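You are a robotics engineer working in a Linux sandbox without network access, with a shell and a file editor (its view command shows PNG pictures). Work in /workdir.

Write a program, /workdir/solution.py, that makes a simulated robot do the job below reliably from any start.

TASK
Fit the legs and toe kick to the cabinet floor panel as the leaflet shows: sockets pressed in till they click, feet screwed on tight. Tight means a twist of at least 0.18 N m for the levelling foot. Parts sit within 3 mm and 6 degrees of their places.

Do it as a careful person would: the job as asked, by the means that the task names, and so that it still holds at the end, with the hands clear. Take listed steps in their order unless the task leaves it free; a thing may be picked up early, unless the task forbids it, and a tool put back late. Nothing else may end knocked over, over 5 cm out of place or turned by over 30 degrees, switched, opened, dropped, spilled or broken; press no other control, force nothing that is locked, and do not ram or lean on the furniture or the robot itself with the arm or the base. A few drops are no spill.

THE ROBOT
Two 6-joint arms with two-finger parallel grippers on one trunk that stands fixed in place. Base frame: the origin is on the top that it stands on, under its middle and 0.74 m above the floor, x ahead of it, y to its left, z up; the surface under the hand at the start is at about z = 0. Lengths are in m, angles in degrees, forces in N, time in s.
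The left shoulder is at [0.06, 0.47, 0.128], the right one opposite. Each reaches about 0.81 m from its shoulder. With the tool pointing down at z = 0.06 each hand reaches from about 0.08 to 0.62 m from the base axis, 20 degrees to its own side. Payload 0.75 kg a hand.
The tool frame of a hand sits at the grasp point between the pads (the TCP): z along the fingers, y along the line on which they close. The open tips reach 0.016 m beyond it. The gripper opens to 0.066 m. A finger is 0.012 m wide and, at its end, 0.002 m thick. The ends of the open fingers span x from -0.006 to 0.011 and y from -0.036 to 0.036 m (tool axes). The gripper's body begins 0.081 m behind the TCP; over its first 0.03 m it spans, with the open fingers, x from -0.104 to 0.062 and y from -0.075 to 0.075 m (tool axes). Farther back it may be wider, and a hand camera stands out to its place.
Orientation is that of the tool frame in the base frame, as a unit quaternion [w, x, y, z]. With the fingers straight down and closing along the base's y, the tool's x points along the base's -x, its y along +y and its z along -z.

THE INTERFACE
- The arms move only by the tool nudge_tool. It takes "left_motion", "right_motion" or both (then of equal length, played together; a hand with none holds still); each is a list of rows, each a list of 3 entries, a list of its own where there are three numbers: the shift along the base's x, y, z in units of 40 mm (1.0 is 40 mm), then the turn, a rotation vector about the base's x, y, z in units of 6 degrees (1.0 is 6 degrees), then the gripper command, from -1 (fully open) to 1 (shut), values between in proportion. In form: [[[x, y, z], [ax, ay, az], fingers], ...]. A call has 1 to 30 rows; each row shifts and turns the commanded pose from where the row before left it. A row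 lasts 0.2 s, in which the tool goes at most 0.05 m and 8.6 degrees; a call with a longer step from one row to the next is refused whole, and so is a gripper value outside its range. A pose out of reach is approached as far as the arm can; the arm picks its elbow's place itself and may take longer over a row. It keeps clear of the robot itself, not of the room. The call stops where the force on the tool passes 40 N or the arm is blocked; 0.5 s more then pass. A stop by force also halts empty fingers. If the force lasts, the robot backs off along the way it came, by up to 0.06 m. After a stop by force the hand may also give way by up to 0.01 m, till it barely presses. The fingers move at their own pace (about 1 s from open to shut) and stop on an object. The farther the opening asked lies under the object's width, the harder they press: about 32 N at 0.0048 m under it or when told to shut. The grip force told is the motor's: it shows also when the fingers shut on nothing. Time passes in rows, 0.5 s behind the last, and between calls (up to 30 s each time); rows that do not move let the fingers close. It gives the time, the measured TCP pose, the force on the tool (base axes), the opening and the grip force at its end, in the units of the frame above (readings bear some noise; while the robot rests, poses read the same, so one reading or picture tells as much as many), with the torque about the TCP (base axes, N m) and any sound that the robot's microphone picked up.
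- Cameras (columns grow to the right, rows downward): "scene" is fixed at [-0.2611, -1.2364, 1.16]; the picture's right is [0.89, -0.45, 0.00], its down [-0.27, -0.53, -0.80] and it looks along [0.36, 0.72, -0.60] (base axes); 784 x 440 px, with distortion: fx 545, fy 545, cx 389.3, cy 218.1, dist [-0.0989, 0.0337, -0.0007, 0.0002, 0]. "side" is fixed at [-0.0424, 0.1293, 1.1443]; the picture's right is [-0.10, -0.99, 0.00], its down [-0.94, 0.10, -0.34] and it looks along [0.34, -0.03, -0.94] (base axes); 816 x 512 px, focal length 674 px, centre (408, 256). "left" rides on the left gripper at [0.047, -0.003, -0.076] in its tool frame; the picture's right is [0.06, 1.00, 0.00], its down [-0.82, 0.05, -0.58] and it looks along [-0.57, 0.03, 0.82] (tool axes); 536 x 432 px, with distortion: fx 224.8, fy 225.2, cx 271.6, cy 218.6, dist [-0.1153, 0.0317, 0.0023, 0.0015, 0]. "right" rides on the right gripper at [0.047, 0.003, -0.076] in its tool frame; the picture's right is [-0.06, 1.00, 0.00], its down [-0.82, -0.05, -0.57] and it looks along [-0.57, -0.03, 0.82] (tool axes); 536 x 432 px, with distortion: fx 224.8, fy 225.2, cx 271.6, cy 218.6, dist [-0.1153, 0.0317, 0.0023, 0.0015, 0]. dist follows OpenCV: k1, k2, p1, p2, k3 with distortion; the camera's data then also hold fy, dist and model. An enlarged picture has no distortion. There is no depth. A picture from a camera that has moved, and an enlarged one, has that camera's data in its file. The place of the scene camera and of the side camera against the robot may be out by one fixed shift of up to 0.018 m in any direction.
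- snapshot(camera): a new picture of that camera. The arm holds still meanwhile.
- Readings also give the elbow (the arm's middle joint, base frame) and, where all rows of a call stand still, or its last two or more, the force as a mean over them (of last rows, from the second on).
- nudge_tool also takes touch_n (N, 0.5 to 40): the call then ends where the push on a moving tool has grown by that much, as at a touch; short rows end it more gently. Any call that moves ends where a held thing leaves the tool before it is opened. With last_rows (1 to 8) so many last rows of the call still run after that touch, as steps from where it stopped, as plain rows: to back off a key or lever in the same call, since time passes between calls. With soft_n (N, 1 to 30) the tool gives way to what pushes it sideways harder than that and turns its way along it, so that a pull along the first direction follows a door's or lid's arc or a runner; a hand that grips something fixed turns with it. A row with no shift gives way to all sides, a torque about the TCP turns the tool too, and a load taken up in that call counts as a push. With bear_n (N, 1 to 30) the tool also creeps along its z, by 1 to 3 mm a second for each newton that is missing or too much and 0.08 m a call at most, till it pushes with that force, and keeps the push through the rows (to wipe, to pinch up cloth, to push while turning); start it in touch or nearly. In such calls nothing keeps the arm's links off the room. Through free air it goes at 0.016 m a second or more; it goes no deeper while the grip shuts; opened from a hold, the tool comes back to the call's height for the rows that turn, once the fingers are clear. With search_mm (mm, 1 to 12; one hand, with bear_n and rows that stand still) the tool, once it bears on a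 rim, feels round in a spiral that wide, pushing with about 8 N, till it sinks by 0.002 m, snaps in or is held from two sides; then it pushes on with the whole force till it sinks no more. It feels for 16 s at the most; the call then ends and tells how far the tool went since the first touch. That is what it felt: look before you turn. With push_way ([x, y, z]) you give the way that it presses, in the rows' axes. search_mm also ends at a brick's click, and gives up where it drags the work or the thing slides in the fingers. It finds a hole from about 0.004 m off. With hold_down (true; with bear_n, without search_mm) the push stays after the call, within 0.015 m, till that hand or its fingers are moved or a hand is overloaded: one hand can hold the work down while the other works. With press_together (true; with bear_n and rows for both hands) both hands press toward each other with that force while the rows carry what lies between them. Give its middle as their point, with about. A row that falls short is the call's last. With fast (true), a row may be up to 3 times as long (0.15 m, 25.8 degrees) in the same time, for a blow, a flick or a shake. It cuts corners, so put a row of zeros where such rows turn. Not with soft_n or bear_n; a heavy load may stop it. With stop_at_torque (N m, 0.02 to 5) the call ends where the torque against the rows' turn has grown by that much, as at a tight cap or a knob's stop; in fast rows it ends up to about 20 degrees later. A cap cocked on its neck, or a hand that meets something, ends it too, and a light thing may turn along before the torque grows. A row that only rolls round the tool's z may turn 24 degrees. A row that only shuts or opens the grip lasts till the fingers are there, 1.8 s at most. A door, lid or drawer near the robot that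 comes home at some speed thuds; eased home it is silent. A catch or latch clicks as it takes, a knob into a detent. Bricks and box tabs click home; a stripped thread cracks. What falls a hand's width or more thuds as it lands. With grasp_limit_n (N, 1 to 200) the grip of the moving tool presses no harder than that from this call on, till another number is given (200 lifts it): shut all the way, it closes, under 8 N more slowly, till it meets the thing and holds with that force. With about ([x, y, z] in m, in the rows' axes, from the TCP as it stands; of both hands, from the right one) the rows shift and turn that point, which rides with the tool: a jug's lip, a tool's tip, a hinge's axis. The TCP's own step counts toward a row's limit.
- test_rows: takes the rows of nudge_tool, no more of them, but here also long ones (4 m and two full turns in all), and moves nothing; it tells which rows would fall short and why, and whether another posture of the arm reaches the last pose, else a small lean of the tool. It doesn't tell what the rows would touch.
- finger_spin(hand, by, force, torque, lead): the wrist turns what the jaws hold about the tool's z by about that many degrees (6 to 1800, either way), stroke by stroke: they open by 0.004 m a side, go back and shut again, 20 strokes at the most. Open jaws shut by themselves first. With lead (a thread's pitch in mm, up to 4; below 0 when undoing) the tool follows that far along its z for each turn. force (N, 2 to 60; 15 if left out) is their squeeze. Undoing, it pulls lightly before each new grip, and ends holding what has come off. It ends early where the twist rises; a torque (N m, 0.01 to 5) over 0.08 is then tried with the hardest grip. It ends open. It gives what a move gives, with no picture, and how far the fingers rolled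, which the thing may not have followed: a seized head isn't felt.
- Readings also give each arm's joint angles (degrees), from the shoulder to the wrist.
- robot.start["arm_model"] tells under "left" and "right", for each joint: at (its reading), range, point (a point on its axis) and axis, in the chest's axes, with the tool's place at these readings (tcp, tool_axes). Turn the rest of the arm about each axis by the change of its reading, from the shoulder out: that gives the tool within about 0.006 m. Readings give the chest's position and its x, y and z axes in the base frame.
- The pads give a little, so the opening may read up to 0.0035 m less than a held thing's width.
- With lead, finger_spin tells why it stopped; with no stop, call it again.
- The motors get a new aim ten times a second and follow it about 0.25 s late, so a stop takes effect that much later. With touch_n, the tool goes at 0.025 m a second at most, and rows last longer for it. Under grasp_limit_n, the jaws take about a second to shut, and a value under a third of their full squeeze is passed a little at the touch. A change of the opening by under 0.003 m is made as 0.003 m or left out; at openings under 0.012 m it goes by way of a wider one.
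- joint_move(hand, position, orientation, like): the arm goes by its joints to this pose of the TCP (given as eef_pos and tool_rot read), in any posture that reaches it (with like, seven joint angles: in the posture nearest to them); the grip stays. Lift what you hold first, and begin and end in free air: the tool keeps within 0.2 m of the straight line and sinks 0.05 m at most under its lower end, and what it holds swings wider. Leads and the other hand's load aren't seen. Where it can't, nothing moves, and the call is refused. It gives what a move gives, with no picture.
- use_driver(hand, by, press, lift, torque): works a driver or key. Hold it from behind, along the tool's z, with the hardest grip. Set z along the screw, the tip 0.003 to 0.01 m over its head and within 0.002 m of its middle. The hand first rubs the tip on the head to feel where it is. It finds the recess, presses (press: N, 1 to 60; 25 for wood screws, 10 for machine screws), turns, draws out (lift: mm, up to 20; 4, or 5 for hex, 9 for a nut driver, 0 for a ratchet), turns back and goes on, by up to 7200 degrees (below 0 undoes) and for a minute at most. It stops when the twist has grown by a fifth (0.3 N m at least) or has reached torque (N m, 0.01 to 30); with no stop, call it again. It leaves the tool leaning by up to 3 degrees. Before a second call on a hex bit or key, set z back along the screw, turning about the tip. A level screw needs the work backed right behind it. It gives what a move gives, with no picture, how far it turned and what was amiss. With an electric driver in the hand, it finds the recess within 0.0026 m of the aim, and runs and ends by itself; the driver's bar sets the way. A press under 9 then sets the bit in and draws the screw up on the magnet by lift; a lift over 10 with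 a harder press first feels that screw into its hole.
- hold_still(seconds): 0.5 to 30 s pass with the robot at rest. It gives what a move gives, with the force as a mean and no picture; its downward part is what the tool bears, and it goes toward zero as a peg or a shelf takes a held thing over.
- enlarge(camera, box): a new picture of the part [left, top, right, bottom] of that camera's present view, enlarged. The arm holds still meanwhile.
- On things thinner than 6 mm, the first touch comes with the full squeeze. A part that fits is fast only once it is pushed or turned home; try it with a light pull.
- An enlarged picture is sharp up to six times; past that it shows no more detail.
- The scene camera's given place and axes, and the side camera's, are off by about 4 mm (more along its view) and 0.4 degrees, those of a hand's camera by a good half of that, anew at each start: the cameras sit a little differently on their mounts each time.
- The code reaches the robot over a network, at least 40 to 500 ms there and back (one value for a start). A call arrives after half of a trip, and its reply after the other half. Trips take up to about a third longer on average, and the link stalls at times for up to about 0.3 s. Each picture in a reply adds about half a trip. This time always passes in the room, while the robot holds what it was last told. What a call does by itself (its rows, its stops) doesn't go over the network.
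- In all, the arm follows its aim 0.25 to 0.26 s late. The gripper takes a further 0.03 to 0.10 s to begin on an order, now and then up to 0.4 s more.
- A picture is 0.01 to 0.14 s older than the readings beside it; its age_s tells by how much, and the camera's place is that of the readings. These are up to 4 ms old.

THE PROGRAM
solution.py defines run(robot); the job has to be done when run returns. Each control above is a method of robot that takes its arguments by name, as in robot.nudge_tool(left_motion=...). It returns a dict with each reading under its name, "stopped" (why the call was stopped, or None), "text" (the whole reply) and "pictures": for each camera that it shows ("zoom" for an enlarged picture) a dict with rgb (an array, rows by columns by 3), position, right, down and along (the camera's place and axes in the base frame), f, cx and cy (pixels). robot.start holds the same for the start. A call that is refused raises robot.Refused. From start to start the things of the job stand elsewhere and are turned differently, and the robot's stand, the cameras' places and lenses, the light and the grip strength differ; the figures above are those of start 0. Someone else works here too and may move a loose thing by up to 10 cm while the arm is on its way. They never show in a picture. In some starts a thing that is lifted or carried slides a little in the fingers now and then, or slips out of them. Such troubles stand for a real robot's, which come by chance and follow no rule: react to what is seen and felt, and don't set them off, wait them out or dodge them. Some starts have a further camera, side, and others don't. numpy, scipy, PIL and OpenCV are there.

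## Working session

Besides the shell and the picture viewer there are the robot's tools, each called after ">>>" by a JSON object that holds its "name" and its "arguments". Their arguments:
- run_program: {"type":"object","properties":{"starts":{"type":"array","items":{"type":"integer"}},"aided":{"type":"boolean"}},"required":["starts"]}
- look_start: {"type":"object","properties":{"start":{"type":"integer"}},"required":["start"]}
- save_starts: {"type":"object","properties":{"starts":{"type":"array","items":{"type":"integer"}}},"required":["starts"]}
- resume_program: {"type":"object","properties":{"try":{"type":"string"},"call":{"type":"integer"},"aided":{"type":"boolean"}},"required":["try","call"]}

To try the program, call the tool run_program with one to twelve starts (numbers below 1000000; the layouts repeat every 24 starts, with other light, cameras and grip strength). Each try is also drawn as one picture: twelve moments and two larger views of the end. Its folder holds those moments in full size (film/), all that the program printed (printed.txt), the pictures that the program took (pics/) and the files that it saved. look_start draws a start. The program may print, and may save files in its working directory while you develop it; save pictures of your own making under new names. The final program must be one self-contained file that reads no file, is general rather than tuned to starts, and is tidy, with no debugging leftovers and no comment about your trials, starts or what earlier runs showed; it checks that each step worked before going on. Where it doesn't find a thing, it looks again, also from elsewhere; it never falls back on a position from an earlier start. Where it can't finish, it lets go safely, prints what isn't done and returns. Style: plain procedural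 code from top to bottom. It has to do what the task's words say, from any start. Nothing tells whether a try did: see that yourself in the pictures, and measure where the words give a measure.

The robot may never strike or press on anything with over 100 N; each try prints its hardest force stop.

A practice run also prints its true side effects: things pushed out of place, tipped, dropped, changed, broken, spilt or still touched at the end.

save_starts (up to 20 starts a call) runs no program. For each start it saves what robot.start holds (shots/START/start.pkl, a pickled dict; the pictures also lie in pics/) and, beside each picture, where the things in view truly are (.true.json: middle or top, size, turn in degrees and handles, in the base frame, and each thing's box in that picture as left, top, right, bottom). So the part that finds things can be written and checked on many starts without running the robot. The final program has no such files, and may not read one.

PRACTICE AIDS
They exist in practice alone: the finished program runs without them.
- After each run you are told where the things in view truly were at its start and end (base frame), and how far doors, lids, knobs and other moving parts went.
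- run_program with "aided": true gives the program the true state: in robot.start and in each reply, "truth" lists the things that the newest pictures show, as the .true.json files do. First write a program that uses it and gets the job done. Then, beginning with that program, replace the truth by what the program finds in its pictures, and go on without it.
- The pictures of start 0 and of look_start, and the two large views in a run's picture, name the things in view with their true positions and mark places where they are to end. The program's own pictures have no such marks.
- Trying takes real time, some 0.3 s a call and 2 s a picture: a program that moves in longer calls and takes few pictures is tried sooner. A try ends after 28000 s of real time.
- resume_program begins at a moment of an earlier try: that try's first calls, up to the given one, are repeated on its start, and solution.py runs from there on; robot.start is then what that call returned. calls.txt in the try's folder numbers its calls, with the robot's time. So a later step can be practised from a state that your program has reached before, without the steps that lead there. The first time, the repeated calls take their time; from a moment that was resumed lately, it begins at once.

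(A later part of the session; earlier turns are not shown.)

View /workdir/v/a.png

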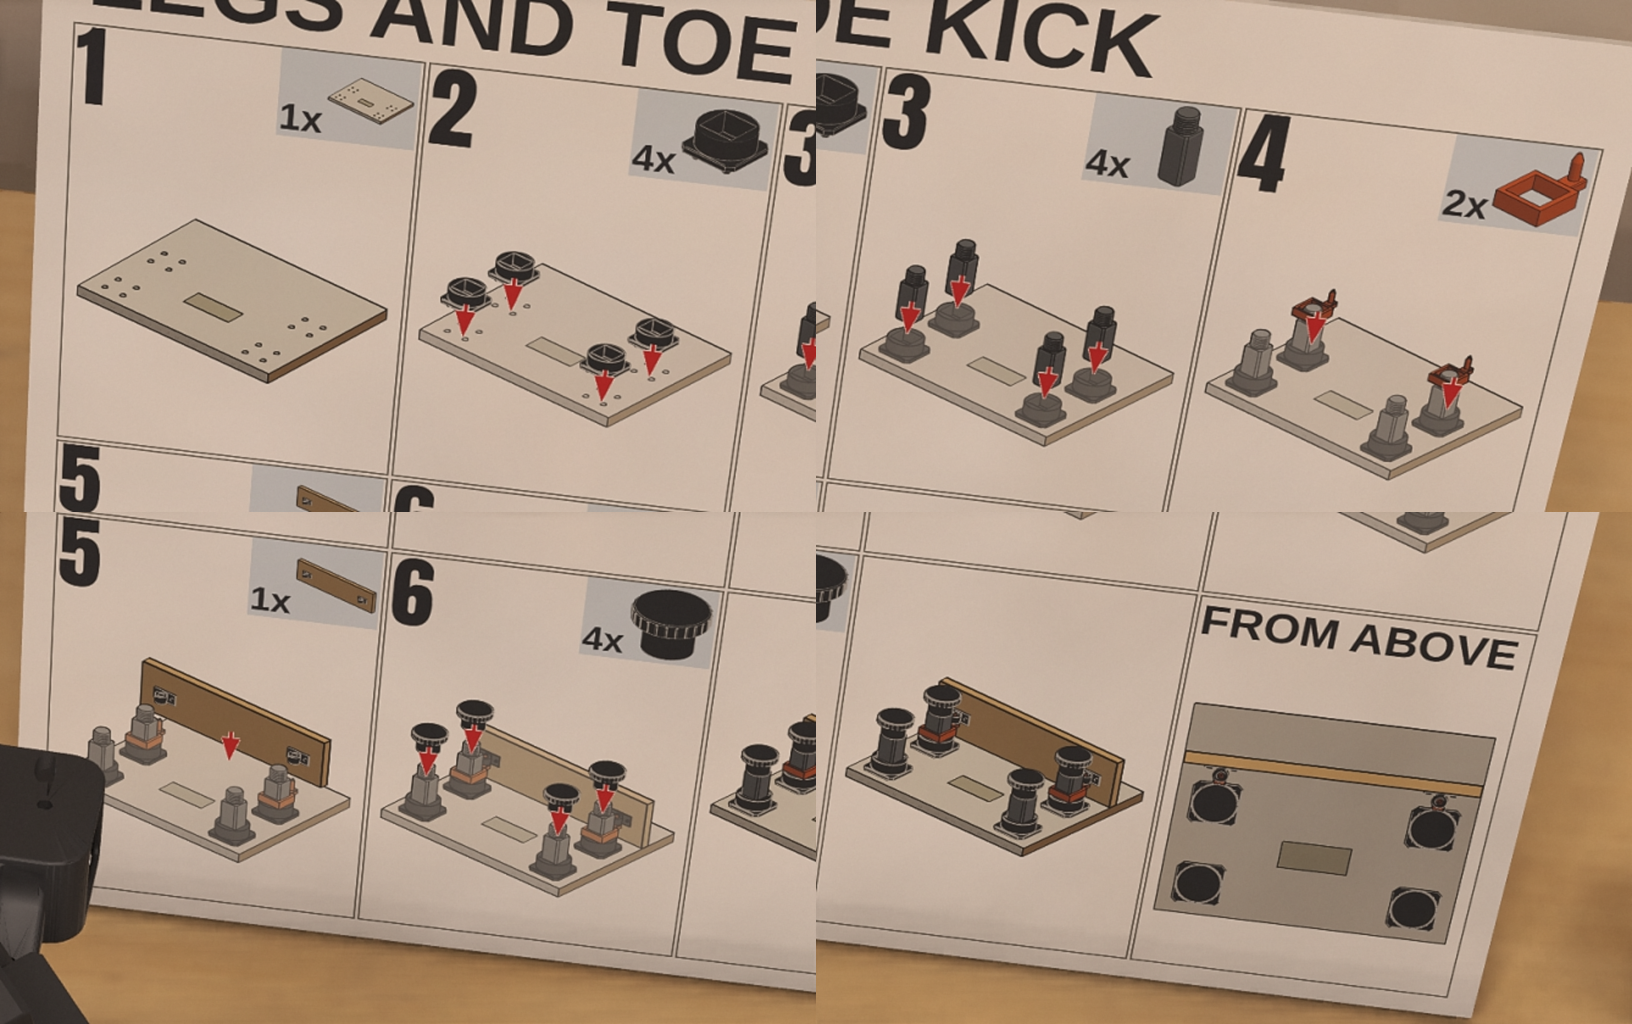

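View /workdir/v/b.png

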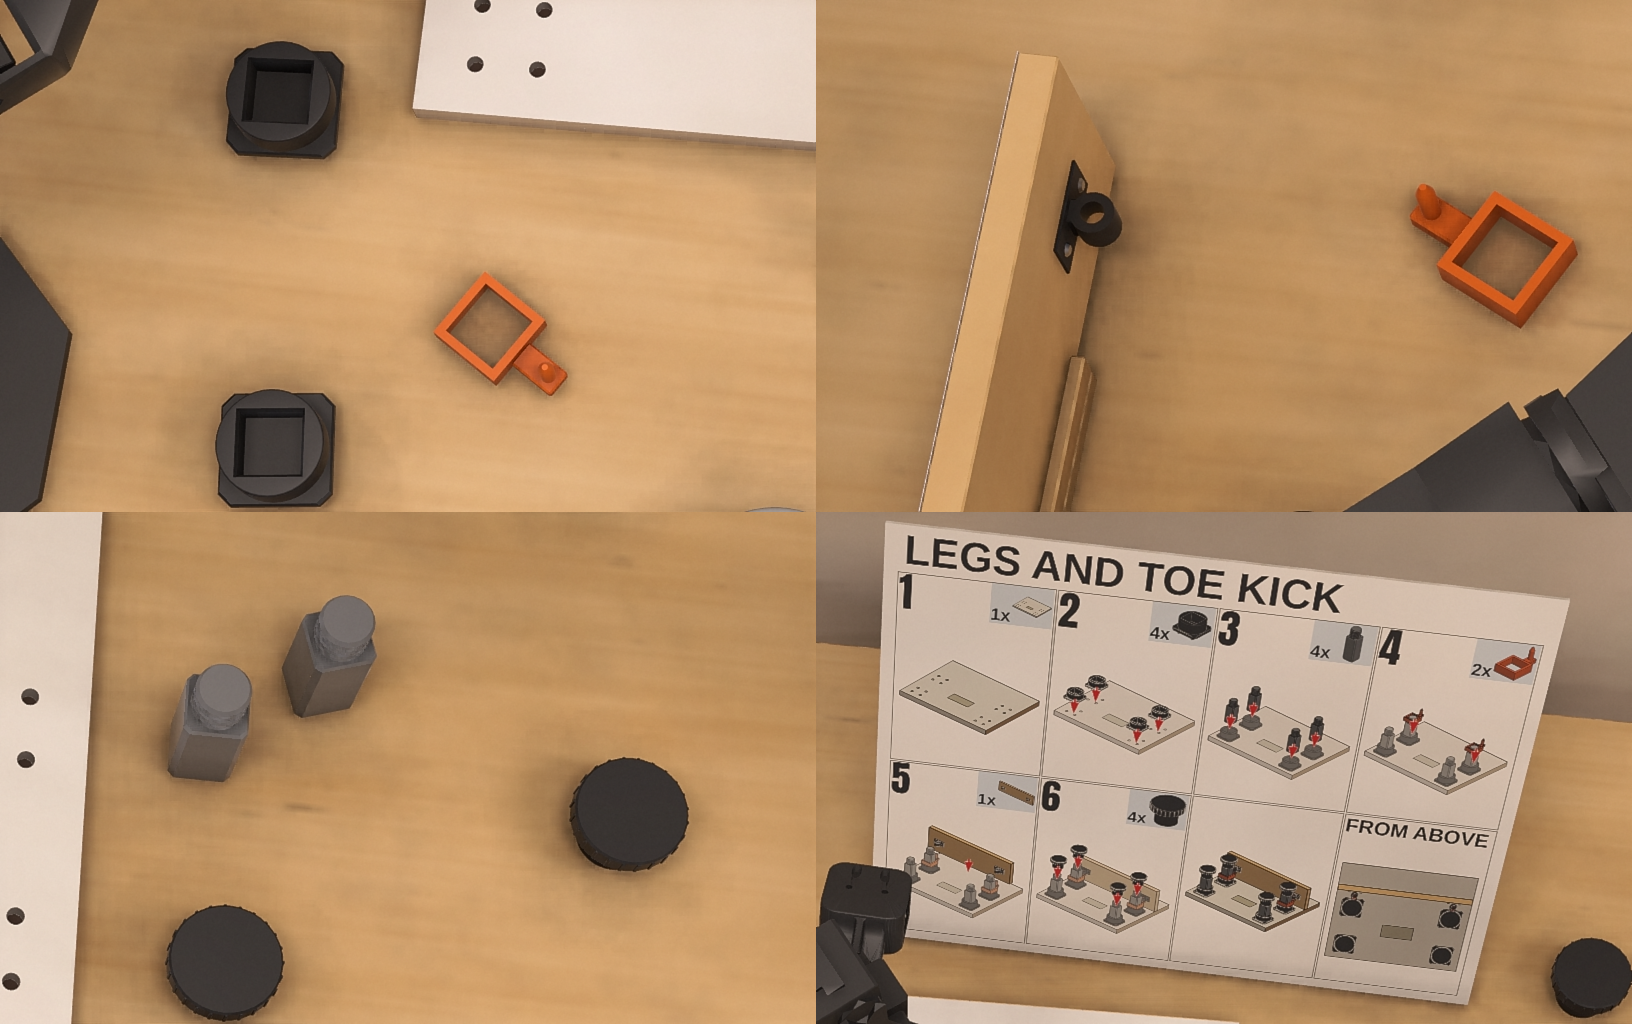

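```bash
cd /workdir; cat > solution.py <<'E'
import numpy as np, time, pickle
def run(robot):
    print(dir(robot))
    print(robot.start.get('truth'))
    t=time.time()
    r=robot.nudge_tool(left_motion=[[[-0.5,0,0],[0,0,0],-1]]*4)
    print(time.time()-t, r['text'], list(r), list(r['pictures']), type(r['pictures'])); t=time.time()
    r=robot.nudge_tool(left_motion=[[[0,0,-0.5],[0,0,0],-1]]*4)
    print(time.time()-t, r['text']); t=time.time()
    r=robot.hold_still(seconds=1)
    print(time.time()-t, r['text']); t=time.time()
    r=robot.snapshot(camera='left')
    print(time.time()-t, r['text'], list(r)); t=time.time()
    r=robot.enlarge(camera='left',box=[0,0,536,432])
    print(time.time()-t, r['text'], list(r)); t=time.time()
    r=robot.enlarge(camera='left',box=[134,50,402,266])
    print(time.time()-t, r['text'], r['pictures']['zoom']['rgb'].shape); t=time.time()
    r=robot.test_rows(left_motion=[[[0,-5,0],[0,0,0],-1],[[0,-5,0],[0,0,0],-1]])
    print(time.time()-t, r); t=time.time()
    r=robot.nudge_tool(left_motion=[[[0,0,0],[0,0,0],1]]*2)
    print(time.time()-t, r['text']); t=time.time()
    r=robot.enlarge(camera='left',box=[134,50,402,266])
    r=robot.nudge_tool(left_motion=[[[0,0,0],[0,0,0],0]]*2)
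    print(time.time()-t, r['text']); t=time.time()
    r=robot.enlarge(camera='left',box=[134,50,402,266])
E
```

```text
(no output)
```

>>> {"name": "run_program", "arguments": {"starts": [12], "aided": true}}

```text
start 12: the program ran to its end; ended at 9 s after 11 calls; force stops 0; side effects: none; picture: runs/004_start12/film.png
truly, at the start (base frame, m): cabinet floor panel middle [0.378, 0.046, 0.009], turned -89.0 degrees; square leg middle [0.119, -0.212, 0.044], turned -106.0 degrees; square leg middle [0.437, -0.233, 0.044], turned -72.0 degrees; square leg middle [0.18, -0.051, 0.044], turned 76.0 degrees; square leg middle [0.397, -0.179, 0.044], turned 0.0 degrees; toe kick clip middle [0.121, 0.148, 0.015], turned 148.0 degrees; toe kick clip middle [0.533, 0.318, 0.015], turned -27.0 degrees; toe kick board middle [0.38, 0.47, 0.056], turned 0.0 degrees; leg socket middle [0.054, 0.254, 0.018], turned -173.0 degrees; levelling foot middle [0.378, -0.378, 0.018], turned 25.0 degrees; leg socket middle [0.231, 0.279, 0.018], turned -86.0 degrees; levelling foot middle [0.204, -0.317, 0.018], turned -162.0 degrees; leg socket middle [0.373, 0.361, 0.018], turned 110.0 degrees; levelling foot middle [0.284, -0.195, 0.018], turned -101.0 degrees; leg socket middle [0.324, 0.577, 0.018], turned 115.0 degrees; levelling foot middle [0.579, -0.357, 0.018], turned -176.0 degrees
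truly, at the end (base frame, m): cabinet floor panel middle [0.378, 0.046, 0.009], turned -89.0 degrees; square leg middle [0.119, -0.212, 0.044], turned -106.0 degrees; square leg middle [0.437, -0.233, 0.044], turned -72.0 degrees; square leg middle [0.18, -0.051, 0.044], turned 76.0 degrees; square leg middle [0.397, -0.179, 0.044], turned 0.0 degrees; toe kick clip middle [0.121, 0.148, 0.015], turned 148.0 degrees; toe kick clip middle [0.533, 0.318, 0.015], turned -27.0 degrees; toe kick board middle [0.38, 0.47, 0.056], turned 0.0 degrees; leg socket middle [0.054, 0.254, 0.018], turned -173.0 degrees; levelling foot middle [0.378, -0.378, 0.018], turned 25.0 degrees; leg socket middle [0.231, 0.279, 0.018], turned -86.0 degrees; levelling foot middle [0.204, -0.317, 0.018], turned -162.0 degrees; leg socket middle [0.373, 0.361, 0.018], turned 110.0 degrees; levelling foot middle [0.284, -0.195, 0.018], turned -101.0 degrees; leg socket middle [0.324, 0.577, 0.018], turned 115.0 degrees; levelling foot middle [0.579, -0.357, 0.018], turned -176.0 degrees
0, 'tilt': 0, 'foot_top_z': [0.0, 0.035]}, {'name': 'levelling foot', 'centre': [0.204, -0.317, 0.018], 'size': [0.053, 0.053, 0.036], 'yaw': -162.0, 'tilt': 0, 'foot_top_z': [0.0, 0.036]}, {'name': 'leg socket', 'centre': [0.373, 0.361, 0.018], 'size': [0.056, 0.056, 0.035], 'yaw': 110.0, 'tilt': 0, 'foot_top_z': [0.0, 0.035]}, {'name': 'levelling foot', 'centre': [0.284, -0.195, 0.018], 'size': [0.053, 0.053, 0.036], 'yaw': -101.0, 'tilt': 0, 'foot_top_z': [0.0, 0.036]}, {'name': 'leg socket', 'centre': [0.324, 0.577, 0.018], 'size': [0.056, 0.056, 0.035], 'yaw': 115.0, 'tilt': 0, 'foot_top_z': [0.0, 0.035]}, {'name': 'levelling foot', 'centre': [0.579, -0.357, 0.018], 'size': [0.053, 0.053, 0.036], 'yaw': -176.0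, 'tilt': 0, 'foot_top_z': [0.0, 0.036]}], 'pictures': {}}
2.0871965885162354 time: 6.7
left_eef_pos: [0.2542, 0.1147, 0.1363]
left_tool_rot: [-0.004, 0.003, 1.0, 0.005]
left_ft_force: [-0.5, 2.7, 2.2]
left_mean force: [-0.44, 1.56, 1.7]
left_ft_torque: [-0.14, -0.03, -0.03]
left_finger_gap: 0.0
left_finger_force: 23.8
left_joint angles: [61.3, 11.2, 0.0, 93.2, 0.1, 76.3, 60.8]
left_elbow: [0.116, 0.3669, 0.4112]
right_eef_pos: [0.3947, -0.4686, 0.2041]
right_tool_rot: [-0.01, 0.0, 1.0, 0.0]
right_ft_force: [0.0, 0.7, -0.7]
right_mean force: [0.34, 0.31, 0.16]
right_ft_torque: [-0.03, 0.06, -0.04]
right_finger_gap: 0.0659
right_finger_force: 0.0
right_joint angles: [0.2, -3.7, 0.0, 99.0, 0.0, 85.9, 0.2]
right_elbow: [0.1001, -0.47, 0.431]
left joints allow a turn about the tool's z of: [230.0, -110.0]
chest position: [0.0001, 0.0001, 0.128]
chest axes: [[1.0, 0.0, 0.0], [0.0, 1.0, 0.0], [0.0, 0.0, 1.0]]
3.3122377395629883 time: 8.4
left_eef_pos: [0.2543, 0.1136, 0.1356]
left_tool_rot: [-0.003, 0.004, 1.0, 0.003]
left_ft_force: [1.4, -1.5, 3.6]
left_mean force: [0.83, -0.51, 2.45]
left_ft_torque: [0.07, 0.13, -0.06]
left_finger_gap: 0.0329
left_finger_force: 0.0
left_joint angles: [61.3, 11.3, 0.0, 93.2, 0.1, 76.0, 60.8]
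left_elbow: [0.1158, 0.367, 0.4098]
right_eef_pos: [0.3947, -0.4686, 0.2041]
right_tool_rot: [-0.01, 0.0, 1.0, 0.0]
right_ft_force: [0.4, 1.0, -0.5]
right_mean force: [0.12, 0.42, 0.37]
right_ft_torque: [-0.07, 0.04, -0.05]
right_finger_gap: 0.0659
right_finger_force: 0.1
right_joint angles: [0.2, -3.7, 0.0, 99.0, 0.0, 85.9, 0.2]
right_elbow: [0.1001, -0.47, 0.431]
left joints allow a turn about the tool's z of: [230.0, -110.0]
chest position: [0.0001, 0.0001, 0.128]
chest axes: [[1.0, 0.0, 0.0], [0.0, 1.0, 0.0], [0.0, 0.0, 1.0]]
```

```bash
cd /workdir; d=$(ls -d runs/* | tail -1); cat $d/printed.txt; ls $d/pics
```

```text
['Refused', '__class__', '__delattr__', '__dict__', '__dir__', '__doc__', '__eq__', '__firstlineno__', '__format__', '__ge__', '__getattr__', '__getattribute__', '__getstate__', '__gt__', '__hash__', '__init__', '__init_subclass__', '__le__', '__lt__', '__module__', '__ne__', '__new__', '__reduce__', '__reduce_ex__', '__repr__', '__setattr__', '__sizeof__', '__static_attributes__', '__str__', '__subclasshook__', '__weakref__', '_answer', '_n', 'start']
[{'name': 'cabinet floor panel', 'centre': [0.378, 0.046, 0.009], 'size': [0.34, 0.28, 0.018], 'yaw': -89.0, 'tilt': 0, 'foot_top_z': [0.0, 0.018]}, {'name': 'square leg', 'centre': [0.119, -0.212, 0.044], 'size': [0.03, 0.03, 0.088], 'yaw': -106.0, 'tilt': 0, 'foot_top_z': [0.0, 0.088]}, {'name': 'square leg', 'centre': [0.437, -0.233, 0.044], 'size': [0.03, 0.03, 0.088], 'yaw': -72.0, 'tilt': 0, 'foot_top_z': [0.0, 0.088]}, {'name': 'square leg', 'centre': [0.18, -0.051, 0.044], 'size': [0.03, 0.03, 0.088], 'yaw': 76.0, 'tilt': 0, 'foot_top_z': [0.0, 0.088]}, {'name': 'square leg', 'centre': [0.397, -0.179, 0.044], 'size': [0.03, 0.03, 0.088], 'yaw': 0.0, 'tilt': 0, 'foot_top_z': [0.0, 0.088]}, {'name':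 'toe kick clip', 'centre': [0.121, 0.148, 0.015], 'size': [0.04, 0.065, 0.03], 'yaw': 148.0, 'tilt': 0, 'foot_top_z': [0.0, 0.03]}, {'name': 'toe kick clip', 'centre': [0.533, 0.318, 0.015], 'size': [0.04, 0.065, 0.03], 'yaw': -27.0, 'tilt': 0, 'foot_top_z': [0.0, 0.03]}, {'name': 'toe kick board', 'centre': [0.38, 0.47, 0.056], 'size': [0.34, 0.036, 0.092], 'yaw': 0.0, 'tilt': 0, 'foot_top_z': [0.01, 0.102]}, {'name': 'leg socket', 'centre': [0.054, 0.254, 0.018], 'size': [0.056, 0.056, 0.035], 'yaw': -173.0, 'tilt': 0, 'foot_top_z': [0.0, 0.035]}, {'name': 'levelling foot', 'centre': [0.378, -0.378, 0.018], 'size': [0.053, 0.053, 0.036], 'yaw': 25.0, 'tilt': 0, 'foot_top_z': [0.0, 0.036]}, {'name': 'leg socket', 'centre': [0.231, 0.279, 0.018], 'size': [0.056, 0.056, 0.035], 'yaw': -86.0, 'tilt': 0, 'foot_top_z': [0.0, 0.035]}, {'name': 'levelling foot', 'centre': [0.204, -0.317, 0.018], 'size': [0.053, 0.053, 0.036], 'yaw': -162.0, 'tilt': 0, 'foot_top_z': [0.0, 0.036]}, {'name': 'leg socket', 'centre': [0.373, 0.361, 0.018], 'size': [0.056, 0.056, 0.035], 'yaw': 110.0, 'tilt': 0, 'foot_top_z': [0.0, 0.035]}, {'name': 'levelling foot', 'centre': [0.284, -0.195, 0.018], 'size': [0.053, 0.053, 0.036], 'yaw': -101.0, 'tilt': 0, 'foot_top_z': [0.0, 0.036]}, {'name': 'leg socket', 'centre': [0.324, 0.577, 0.018], 'size': [0.056, 0.056, 0.035], 'yaw': 115.0, 'tilt': 0, 'foot_top_z': [0.0, 0.035]}, {'name': 'levelling foot', 'centre': [0.579, -0.357, 0.018], 'size': [0.053, 0.053, 0.036], 'yaw': -176.0, 'tilt': 0, 'foot_top_z': [0.0, 0.036]}]
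2.5992605686187744 time: 1.4
left_eef_pos: [0.2557, 0.1122, 0.2087]
left_tool_rot: [-0.007, 0.004, 1.0, 0.011]
left_ft_force: [6.3, -10.6, 3.3]
left_ft_torque: [0.07, 0.01, -0.15]
left_finger_gap: 0.0659
left_finger_force: 0.1
left_joint angles: [61.3, 10.5, 0.0, 80.2, 0.1, 90.8, 60.7]
left_elbow: [0.114, 0.3708, 0.412]
right_eef_pos: [0.3948, -0.4685, 0.2041]
right_tool_rot: [-0.01, 0.0, 1.0, 0.0]
right_ft_force: [1.6, 0.5, 0.1]
right_ft_torque: [-0.08, 0.07, -0.02]
right_finger_gap: 0.0659
right_finger_force: 0.0
right_joint angles: [0.3, -3.7, 0.0, 99.0, 0.0, 85.9, 0.2]
right_elbow: [0.1001, -0.47, 0.431]
left joints allow a turn about the tool's z of: [230.0, -110.0]
chest position: [0.0001, 0.0001, 0.128]
chest axes: [[1.0, 0.0, 0.0], [0.0, 1.0, 0.0], [0.0, 0.0, 1.0]] ['stopped', 'text', 'time', 'left_eef_pos', 'left_tool_rot', 'left_ft_force', 'left_ft_torque', 'left_finger_gap', 'left_finger_force', 'left_joint angles', 'left_elbow', 'right_eef_pos', 'right_tool_rot', 'right_ft_force', 'right_ft_torque', 'right_finger_gap', 'right_finger_force', 'right_joint angles', 'right_elbow', "left joints allow a turn about the tool's z of", 'chest position', 'chest axes', 'truth', 'pictures'] [] <class 'dict'>
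2.1336863040924072 time: 2.8
left_eef_pos: [0.2548, 0.1136, 0.1381]
left_tool_rot: [-0.002, 0.003, 1.0, 0.002]
left_ft_force: [0.6, -1.4, 4.0]
left_ft_torque: [0.06, 0.04, -0.1]
left_finger_gap: 0.0659
left_finger_force: 0.1
left_joint angles: [61.3, 11.2, 0.0, 93.0, 0.1, 76.2, 60.8]
left_elbow: [0.116, 0.3679, 0.4111]
right_eef_pos: [0.3948, -0.4685, 0.2041]
right_tool_rot: [-0.01, 0.0, 1.0, 0.0]
right_ft_force: [0.3, 0.8, 0.0]
right_ft_torque: [-0.04, 0.02, -0.05]
right_finger_gap: 0.0659
right_finger_force: 0.1
right_joint angles: [0.3, -3.7, 0.0, 99.0, 0.0, 85.9, 0.2]
right_elbow: [0.1001, -0.47, 0.431]
left joints allow a turn about the tool's z of: [230.0, -110.0]
chest position: [0.0001, 0.0001, 0.128]
chest axes: [[1.0, 0.0, 0.0], [0.0, 1.0, 0.0], [0.0, 0.0, 1.0]]
2.117645263671875 time: 4.4
left_eef_pos: [0.2545, 0.1137, 0.1369]
left_tool_rot: [-0.002, 0.003, 1.0, 0.003]
left_ft_force: [0.7, -1.7, 4.2]
left_mean force: [1.43, -1.4, 3.4]
left_ft_torque: [0.04, 0.0, -0.09]
left_finger_gap: 0.0659
left_finger_force: 0.0
left_joint angles: [61.3, 11.2, 0.0, 93.1, 0.1, 76.1, 60.8]
left_elbow: [0.116, 0.3679, 0.4111]
right_eef_pos: [0.3947, -0.4685, 0.2041]
right_tool_rot: [-0.01, 0.0, 1.0, 0.0]
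right_ft_force: [0.6, 0.8, 0.3]
right_mean force: [0.57, 0.5, 0.36]
right_ft_torque: [-0.07, 0.06, -0.05]
right_finger_gap: 0.0659
right_finger_force: 0.1
right_joint angles: [0.3, -3.7, 0.0, 99.0, 0.0, 85.9, 0.2]
right_elbow: [0.1001, -0.47, 0.431]
chest position: [0.0001, 0.0001, 0.128]
chest axes: [[1.0, 0.0, 0.0], [0.0, 1.0, 0.0], [0.0, 0.0, 1.0]]
0.9916322231292725 taken ['stopped', 'text', 'taken', 'truth', 'pictures']
0.7939238548278809 0.90 times; it has an f, cx and cy of its own ['stopped', 'text', '0.90 times; it has an f, cx and cy of its own', 'truth', 'pictures']
0.7924909591674805 1.81 times; it has an f, cx and cy of its own (434, 536, 3)
0.3289527893066406 {'stopped': None, 'text': 'left hand would fall short: row 1, 2 (row 1: the arm is stretched; short by 0.024 m and 0.0 degrees; no clear posture reaches the last pose from here)', 'left hand would fall short': 'row 1, 2 (row 1: the arm is stretched; short by 0.024 m and 0.0 degrees; no clear posture reaches the last pose from here)', 'truth': [{'name': 'cabinet floor panel', 'centre': [0.378, 0.046, 0.009], 'size': [0.34, 0.28, 0.018], 'yaw': -89.0, 'tilt': 0, 'foot_top_z': [0.0, 0.018]}, {'name': 'square leg', 'centre': [0.119, -0.212, 0.044], 'size': [0.03, 0.03, 0.088], 'yaw': -106.0, 'tilt': 0, 'foot_top_z': [0.0, 0.088]}, {'name': 'square leg', 'centre': [0.437, -0.233, 0.044], 'size': [0.03, 0.03, 0.088], 'yaw': -72.0, 'tilt': 0, 'foot_top_z': [0.0, 0.088]}, {'name': 'square leg', 'centre': [0.18, -0.051, 0.044], 'size': [0.03, 0.03, 0.088], 'yaw': 76.0, 'tilt': 0, 'foot_top_z': [0.0, 0.088]}, {'name': 'square leg', 'centre': [0.397, -0.179, 0.044], 'size': [0.03, 0.03, 0.088], 'yaw': 0.0, 'tilt': 0, 'foot_top_z': [0.0, 0.088]}, {'name': 'toe kick clip', 'centre': [0.121, 0.148, 0.015], 'size': [0.04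, 0.065, 0.03], 'yaw': 148.0, 'tilt': 0, 'foot_top_z': [0.0, 0.03]}, {'name': 'toe kick clip', 'centre': [0.533, 0.318, 0.015], 'size': [0.04, 0.065, 0.03], 'yaw': -27.0, 'tilt': 0, 'foot_top_z': [0.0, 0.03]}, {'name': 'toe kick board', 'centre': [0.38, 0.47, 0.056], 'size': [0.34, 0.036, 0.092], 'yaw': 0.0, 'tilt': 0, 'foot_top_z': [0.01, 0.102]}, {'name': 'leg socket', 'centre': [0.054, 0.254, 0.018], 'size': [0.056, 0.056, 0.035], 'yaw': -173.0, 'tilt': 0, 'foot_top_z': [0.0, 0.035]}, {'name': 'levelling foot', 'centre': [0.378, -0.378, 0.018], 'size': [0.053, 0.053, 0.036], 'yaw': 25.0, 'tilt': 0, 'foot_top_z': [0.0, 0.036]}, {'name': 'leg socket', 'centre': [0.231, 0.279, 0.018], 'size': [0.056, 0.056, 0.035], 'yaw': -86.0, 'tilt': 0, 'foot_top_z': [0.0, 0.035]}, {'name': 'levelling foot', 'centre': [0.204, -0.317, 0.018], 'size': [0.053, 0.053, 0.036], 'yaw': -162.0, 'tilt': 0, 'foot_top_z': [0.0, 0.036]}, {'name': 'leg socket', 'centre': [0.373, 0.361, 0.018], 'size': [0.056, 0.056, 0.035], 'yaw': 110.0, 'tilt': 0, 'foot_top_z': [0.0, 0.035]}, {'name': 'levelling foot', 'centre': [0.284, -0.195, 0.018], 'size': [0.053, 0.053, 0.036], 'yaw': -101.0, 'tilt': 0, 'foot_top_z': [0.0, 0.036]}, {'name': 'leg socket', 'centre': [0.324, 0.577, 0.018], 'size': [0.056, 0.056, 0.035], 'yaw': 115.0, 'tilt': 0, 'foot_top_z': [0.0, 0.035]}, {'name': 'levelling foot', 'centre': [0.579, -0.357, 0.018], 'size': [0.053, 0.053, 0.036], 'yaw': -176.0, 'tilt': 0, 'foot_top_z': [0.0, 0.036]}], 'pictures': {}}
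2.0871965885162354 time: 6.7
left_eef_pos: [0.2542, 0.1147, 0.1363]
left_tool_rot: [-0.004, 0.003, 1.0, 0.005]
left_ft_force: [-0.5, 2.7, 2.2]
left_mean force: [-0.44, 1.56, 1.7]
left_ft_torque: [-0.14, -0.03, -0.03]
left_finger_gap: 0.0
left_finger_force: 23.8
left_joint angles: [61.3, 11.2, 0.0, 93.2, 0.1, 76.3, 60.8]
left_elbow: [0.116, 0.3669, 0.4112]
right_eef_pos: [0.3947, -0.4686, 0.2041]
right_tool_rot: [-0.01, 0.0, 1.0, 0.0]
right_ft_force: [0.0, 0.7, -0.7]
right_mean force: [0.34, 0.31, 0.16]
right_ft_torque: [-0.03, 0.06, -0.04]
right_finger_gap: 0.0659
right_finger_force: 0.0
right_joint angles: [0.2, -3.7, 0.0, 99.0, 0.0, 85.9, 0.2]
right_elbow: [0.1001, -0.47, 0.431]
left joints allow a turn about the tool's z of: [230.0, -110.0]
chest position: [0.0001, 0.0001, 0.128]
chest axes: [[1.0, 0.0, 0.0], [0.0, 1.0, 0.0], [0.0, 0.0, 1.0]]
3.3122377395629883 time: 8.4
left_eef_pos: [0.2543, 0.1136, 0.1356]
left_tool_rot: [-0.003, 0.004, 1.0, 0.003]
left_ft_force: [1.4, -1.5, 3.6]
left_mean force: [0.83, -0.51, 2.45]
left_ft_torque: [0.07, 0.13, -0.06]
left_finger_gap: 0.0329
left_finger_force: 0.0
left_joint angles: [61.3, 11.3, 0.0, 93.2, 0.1, 76.0, 60.8]
left_elbow: [0.1158, 0.367, 0.4098]
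right_eef_pos: [0.3947, -0.4686, 0.2041]
right_tool_rot: [-0.01, 0.0, 1.0, 0.0]
right_ft_force: [0.4, 1.0, -0.5]
right_mean force: [0.12, 0.42, 0.37]
right_ft_torque: [-0.07, 0.04, -0.05]
right_finger_gap: 0.0659
right_finger_force: 0.1
right_joint angles: [0.2, -3.7, 0.0, 99.0, 0.0, 85.9, 0.2]
right_elbow: [0.1001, -0.47, 0.431]
left joints allow a turn about the tool's z of: [230.0, -110.0]
chest position: [0.0001, 0.0001, 0.128]
chest axes: [[1.0, 0.0, 0.0], [0.0, 1.0, 0.0], [0.0, 0.0, 1.0]]
000_left.json
000_left.png
000_right.json
000_right.png
000_scene.json
000_scene.png
000_side.json
000_side.png
004_left.json
004_left.png
005_zoom.json
005_zoom.png
006_zoom.json
006_zoom.png
010_zoom.json
010_zoom.png
012_zoom.json
012_zoom.png
```

```bash
cd /workdir; cat > mont.py <<'E'
import sys, cv2, numpy as np
def mont(files, out, cols=3, w=None, label=True):
    ims=[cv2.imread(f) if isinstance(f,str) else f for f in files]
    W=w or max(i.shape[1] for i in ims)
    ims2=[]
    for f,i in zip(files,ims):
        if w or i.shape[1]!=W: i=cv2.resize(i,(W,int(i.shape[0]*W/i.shape[1])),interpolation=cv2.INTER_AREA)
        i=i.copy()
        if label and isinstance(f,str): cv2.putText(i,f.split('/')[-1][:-4],(4,14),0,0.5,(0,255,255),1)
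        ims2.append(i)
    H=max(i.shape[0] for i in ims2)
    rows=(len(ims2)+cols-1)//cols
    o=np.zeros((rows*H,cols*W,3),np.uint8)
    for k,i in enumerate(ims2):
        o[k//cols*H:k//cols*H+i.shape[0],k%cols*W:k%cols*W+W]=i
    cv2.imwrite(out,o)
if __name__=='__main__':
    a=sys.argv[1:]
    mont(a[2:], 'v/a.png', int(a[0]), int(a[1]) or None)
E
d=runs/004_start12; python3 mont.py 3 0 $d/pics/00[456]*.png $d/pics/01*.png; cat $d/pics/005_zoom.json $d/pics/006_zoom.json $d/pics/004_left.json
```

```text
{"position": [0.2063, 0.1107, 0.2127], "right": [-0.0527, 0.9986, 0.007], "down": [0.8194, 0.0392, 0.5719], "along": [0.5708, 0.0359, -0.8203], "f": 201.2, "cx": 273.3, "cy": 221.2, "age_s": 0.056}{"position": [0.2063, 0.1107, 0.2127], "right": [-0.0527, 0.9986, 0.0071], "down": [0.8194, 0.0392, 0.5719], "along": [0.5708, 0.0359, -0.8203], "f": 407.7, "cx": 276.9, "cy": 341.6, "age_s": 0.03}{"position": [0.2063, 0.1107, 0.2127], "right": [-0.0527, 0.9986, 0.007], "down": [0.8194, 0.0392, 0.572], "along": [0.5708, 0.0358, -0.8203], "f": 224.8, "cx": 271.6, "cy": 218.6, "fy": 225.2, "dist": [-0.1153, 0.0317, 0.0023, 0.0015, 0], "model": "radial", "age_s": 0.05}
```

View /workdir/v/a.png

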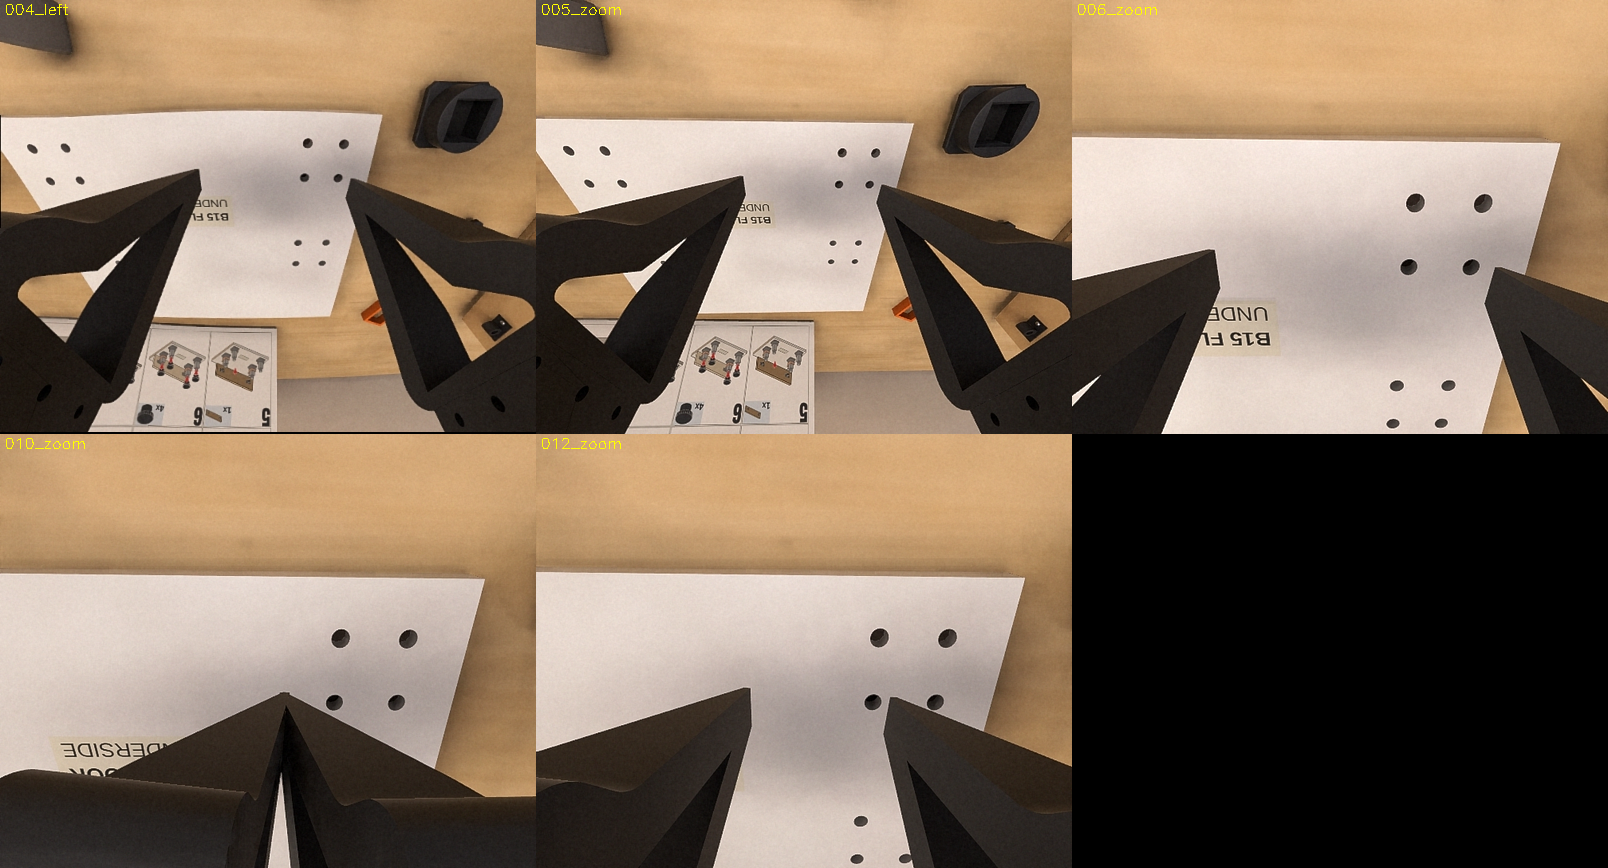

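View /workdir/runs/004_start12/film.png

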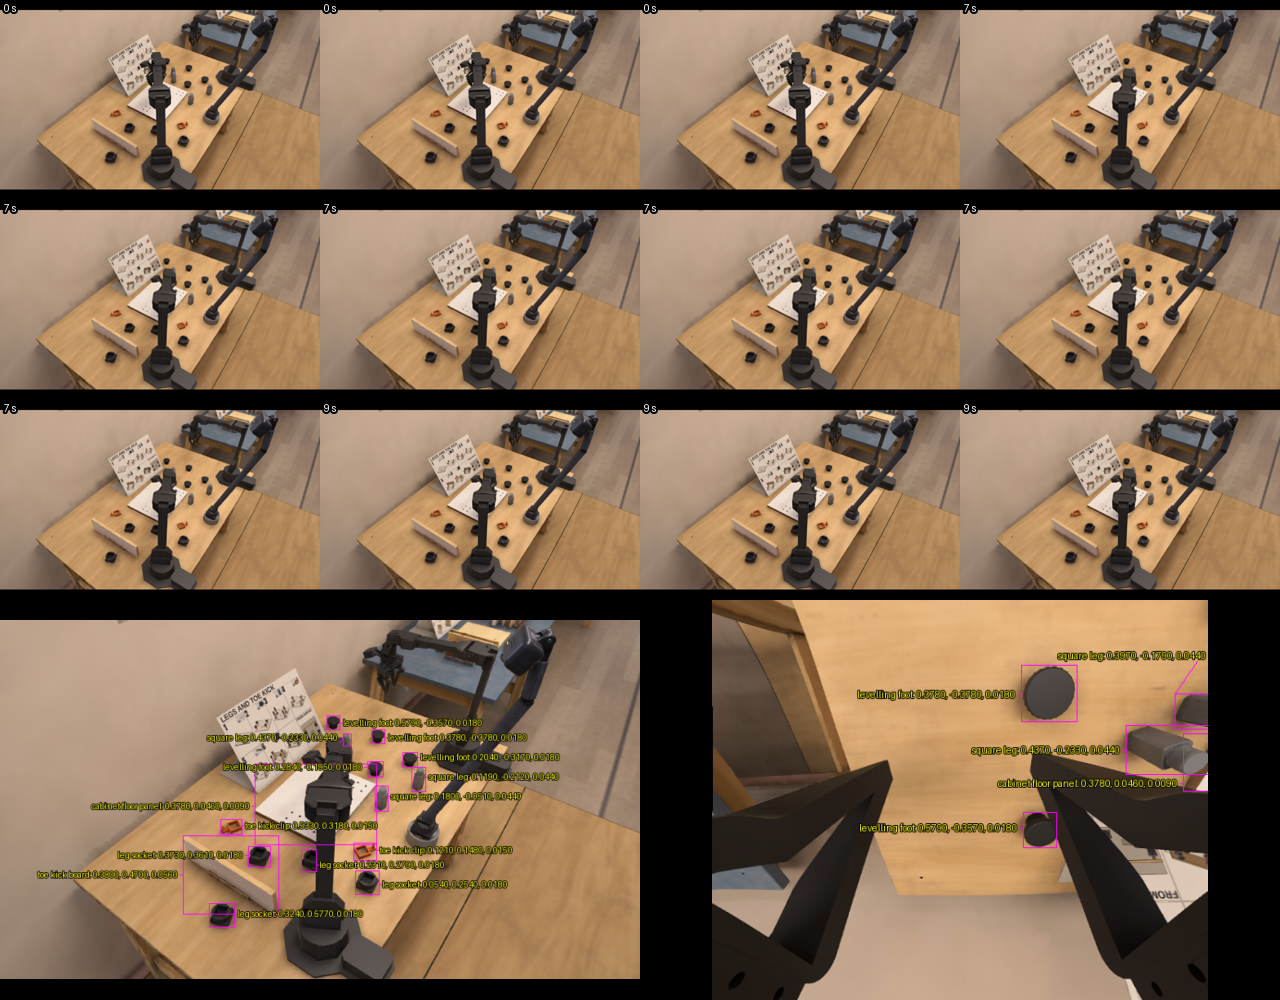

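```bash
cd /workdir; cat > solution.py <<'E'
import numpy as np, time, pickle, cv2, os
def proj(c,P):
    R=np.array([c['right'],c['down'],c['along']]); q=R@(np.array(P)-c['position'])
    x,y=q[0]/q[2],q[1]/q[2]
    if 'dist' in c:
        k=c['dist']; r=x*x+y*y; s=1+k[0]*r+k[1]*r*r; x*=s;y*=s
    return np.array([c['f']*x+c['cx'],c['f']*y+c['cy']]), q[2]
def run(robot):
    print(os.getcwd(), os.cpu_count(), time.time())
    T=robot.start['truth']; out=[]
    for cam in ('scene','side'):
        c=robot.start['pictures'][cam]; h,w=c['rgb'].shape[:2]
        seen={}
        for t in T:
            if 'panel' in t['name']: continue
            if seen.get(t['name'],0)>=2: continue
            seen[t['name']]=seen.get(t['name'],0)+1
            pts=[t['centre']]
            if 'board' in t['name']:
                a=np.radians(t['yaw']); d=np.array([np.cos(a),np.sin(a),0])*0.135
                pts=[np.array(t['centre'])+d,np.array(t['centre'])-d]
            for P in pts:
                u,z=proj(c,P); s=c['f']*0.07/z
                b=[u[0]-s*w/h,u[1]-s,u[0]+s*w/h,u[1]+s]
                try:
                    r=robot.enlarge(camera=cam,box=[float(x) for x in b])
                    out.append((cam,t,r['pictures']['zoom']))
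                except robot.Refused as e: print(e)
    pickle.dump(out,open('z.pkl','wb'))
    print(time.time())
E
```

```text
(no output)
```

>>> {"name": "run_program", "arguments": {"starts": [4,7,15], "aided": true}}

```text
start 4: the program ran to its end; ended at 7 s after 20 calls; force stops 0; side effects: none; picture: runs/005_start4/film.png
truly, at the start (base frame, m): cabinet floor panel middle [0.294, -0.039, 0.009], turned -3.0 degrees; square leg middle [0.401, -0.267, 0.044], turned -18.0 degrees; square leg middle [0.238, -0.307, 0.044], turned -111.0 degrees; square leg middle [0.281, -0.234, 0.044], turned -143.0 degrees; square leg middle [0.527, -0.267, 0.044], turned 162.0 degrees; toe kick clip middle [0.292, 0.288, 0.015], turned 33.0 degrees; toe kick clip middle [0.453, 0.268, 0.015], turned -103.0 degrees; toe kick board middle [0.38, 0.37, 0.056], turned 0.0 degrees; leg socket middle [0.323, 0.178, 0.018], turned 62.0 degrees; levelling foot middle [0.257, -0.465, 0.018], turned 34.0 degrees; leg socket middle [0.053, 0.241, 0.018], turned -7.0 degrees; levelling foot middle [0.388, -0.471, 0.018], turned -106.0 degrees; leg socket middle [0.494, 0.176, 0.018], turned -142.0 degrees; levelling foot middle [0.469, -0.37, 0.018], turned 83.0 degrees; leg socket middle [0.641, 0.209, 0.018], turned -47.0 degrees; levelling foot middle [0.319, -0.359, 0.018], turned -150.0 degrees
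truly, at the end (base frame, m): cabinet floor panel middle [0.294, -0.039, 0.009], turned -3.0 degrees; square leg middle [0.401, -0.267, 0.044], turned -18.0 degrees; square leg middle [0.238, -0.307, 0.044], turned -111.0 degrees; square leg middle [0.281, -0.234, 0.044], turned -143.0 degrees; square leg middle [0.527, -0.267, 0.044], turned 162.0 degrees; toe kick clip middle [0.292, 0.288, 0.015], turned 33.0 degrees; toe kick clip middle [0.453, 0.268, 0.015], turned -103.0 degrees; toe kick board middle [0.38, 0.37, 0.056], turned 0.0 degrees; leg socket middle [0.323, 0.178, 0.018], turned 62.0 degrees; levelling foot middle [0.257, -0.465, 0.018], turned 34.0 degrees; leg socket middle [0.053, 0.241, 0.018], turned -7.0 degrees; levelling foot middle [0.388, -0.471, 0.018], turned -106.0 degrees; leg socket middle [0.494, 0.176, 0.018], turned -142.0 degrees; levelling foot middle [0.469, -0.37, 0.018], turned 83.0 degrees; leg socket middle [0.641, 0.209, 0.018], turned -47.0 degrees; levelling foot middle [0.319, -0.359, 0.018], turned -150.0 degrees
/workdir/runs/005_start4 2 1798451372.7069805
1798451403.3845456

start 7: the program ran to its end; ended at 4 s after 20 calls; force stops 0; side effects: none; picture: runs/005_start7/film.png
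truly, at the start (base frame, m): cabinet floor panel middle [0.34, 0.1, 0.009], turned -90.0 degrees; square leg middle [0.214, -0.351, 0.044], turned -178.0 degrees; square leg middle [0.355, -0.117, 0.044], turned -54.0 degrees; square leg middle [0.521, -0.07, 0.044], turned 44.0 degrees; square leg middle [0.467, -0.144, 0.044], turned -154.0 degrees; toe kick clip middle [0.263, 0.392, 0.015], turned 23.0 degrees; toe kick clip middle [0.521, 0.169, 0.015], turned -8.0 degrees; toe kick board middle [0.307, 0.662, 0.046], turned -165.0 degrees; leg socket middle [0.509, 0.45, 0.018], turned 171.0 degrees; levelling foot middle [0.356, -0.374, 0.018], turned 114.0 degrees; leg socket middle [0.238, 0.503, 0.018], turned -57.0 degrees; levelling foot middle [0.124, -0.063, 0.018], turned 62.0 degrees; leg socket middle [0.462, 0.365, 0.018], turned -114.0 degrees; levelling foot middle [0.477, -0.255, 0.018], turned 19.0 degrees; leg socket middle [0.129, 0.241, 0.018], turned -27.0 degrees; levelling foot middle [0.343, -0.223, 0.018], turned -16.0 degrees
truly, at the end (base frame, m): cabinet floor panel middle [0.34, 0.1, 0.009], turned -90.0 degrees; square leg middle [0.214, -0.351, 0.044], turned -178.0 degrees; square leg middle [0.355, -0.117, 0.044], turned -54.0 degrees; square leg middle [0.521, -0.07, 0.044], turned 44.0 degrees; square leg middle [0.467, -0.144, 0.044], turned -154.0 degrees; toe kick clip middle [0.263, 0.392, 0.015], turned 23.0 degrees; toe kick clip middle [0.521, 0.169, 0.015], turned -8.0 degrees; toe kick board middle [0.307, 0.662, 0.046], turned -165.0 degrees; leg socket middle [0.509, 0.45, 0.018], turned 171.0 degrees; levelling foot middle [0.356, -0.374, 0.018], turned 114.0 degrees; leg socket middle [0.238, 0.503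, 0.018], turned -57.0 degrees; levelling foot middle [0.124, -0.063, 0.018], turned 62.0 degrees; leg socket middle [0.462, 0.365, 0.018], turned -114.0 degrees; levelling foot middle [0.477, -0.255, 0.018], turned 19.0 degrees; leg socket middle [0.129, 0.241, 0.018], turned -27.0 degrees; levelling foot middle [0.343, -0.223, 0.018], turned -16.0 degrees
/workdir/runs/005_start7 2 1798451372.7921443
1798451396.1095204

start 15: the program ran to its end; ended at 3 s after 20 calls; force stops 0; side effects: none; picture: runs/005_start15/film.png
truly, at the start (base frame, m): cabinet floor panel middle [0.335, 0.018, 0.009], turned -91.0 degrees; square leg middle [0.32, -0.224, 0.044], turned -54.0 degrees; square leg middle [0.229, -0.215, 0.044], turned 11.0 degrees; square leg middle [0.528, -0.08, 0.044], turned -115.0 degrees; square leg middle [0.261, -0.304, 0.044], turned 146.0 degrees; toe kick clip middle [0.405, 0.304, 0.015], turned -164.0 degrees; toe kick clip middle [0.578, 0.398, 0.015], turned -110.0 degrees; toe kick board middle [0.38, 0.47, 0.056], turned 0.0 degrees; leg socket middle [0.27, 0.302, 0.018], turned -135.0 degrees; levelling foot middle [0.266, -0.442, 0.018], turned -144.0 degrees; leg socket middle [0.138, 0.256, 0.018], turned 140.0 degrees; levelling foot middle [0.157, -0.307, 0.018], turned 65.0 degrees; leg socket middle [0.037, 0.28, 0.018], turned 178.0 degrees; levelling foot middle [0.449, -0.302, 0.018], turned 83.0 degrees; leg socket middle [0.329, 0.562, 0.018], turned -124.0 degrees; levelling foot middle [0.345, -0.449, 0.018], turned 0.0 degrees
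truly, at the end (base frame, m): cabinet floor panel middle [0.335, 0.018, 0.009], turned -91.0 degrees; square leg middle [0.32, -0.224, 0.044], turned -54.0 degrees; square leg middle [0.229, -0.215, 0.044], turned 11.0 degrees; square leg middle [0.528, -0.08, 0.044], turned -115.0 degrees; square leg middle [0.261, -0.304, 0.044], turned 146.0 degrees; toe kick clip middle [0.405, 0.304, 0.015], turned -164.0 degrees; toe kick clip middle [0.578, 0.398, 0.015], turned -110.0 degrees; toe kick board middle [0.38, 0.47, 0.056], turned 0.0 degrees; leg socket middle [0.27, 0.302, 0.018], turned -135.0 degrees; levelling foot middle [0.266, -0.442, 0.018], turned -144.0 degrees; leg socket middle [0.138, 0.256, 0.018], turned 140.0 degrees; levelling foot middle [0.157, -0.307, 0.018], turned 65.0 degrees; leg socket middle [0.037, 0.28, 0.018], turned 178.0 degrees; levelling foot middle [0.449, -0.302, 0.018], turned 83.0 degrees; leg socket middle [0.329, 0.562, 0.018], turned -124.0 degrees; levelling foot middle [0.345, -0.449, 0.018], turned 0.0 degrees
/workdir/runs/005_start15 2 1798451373.6863222
1798451395.7325995
```

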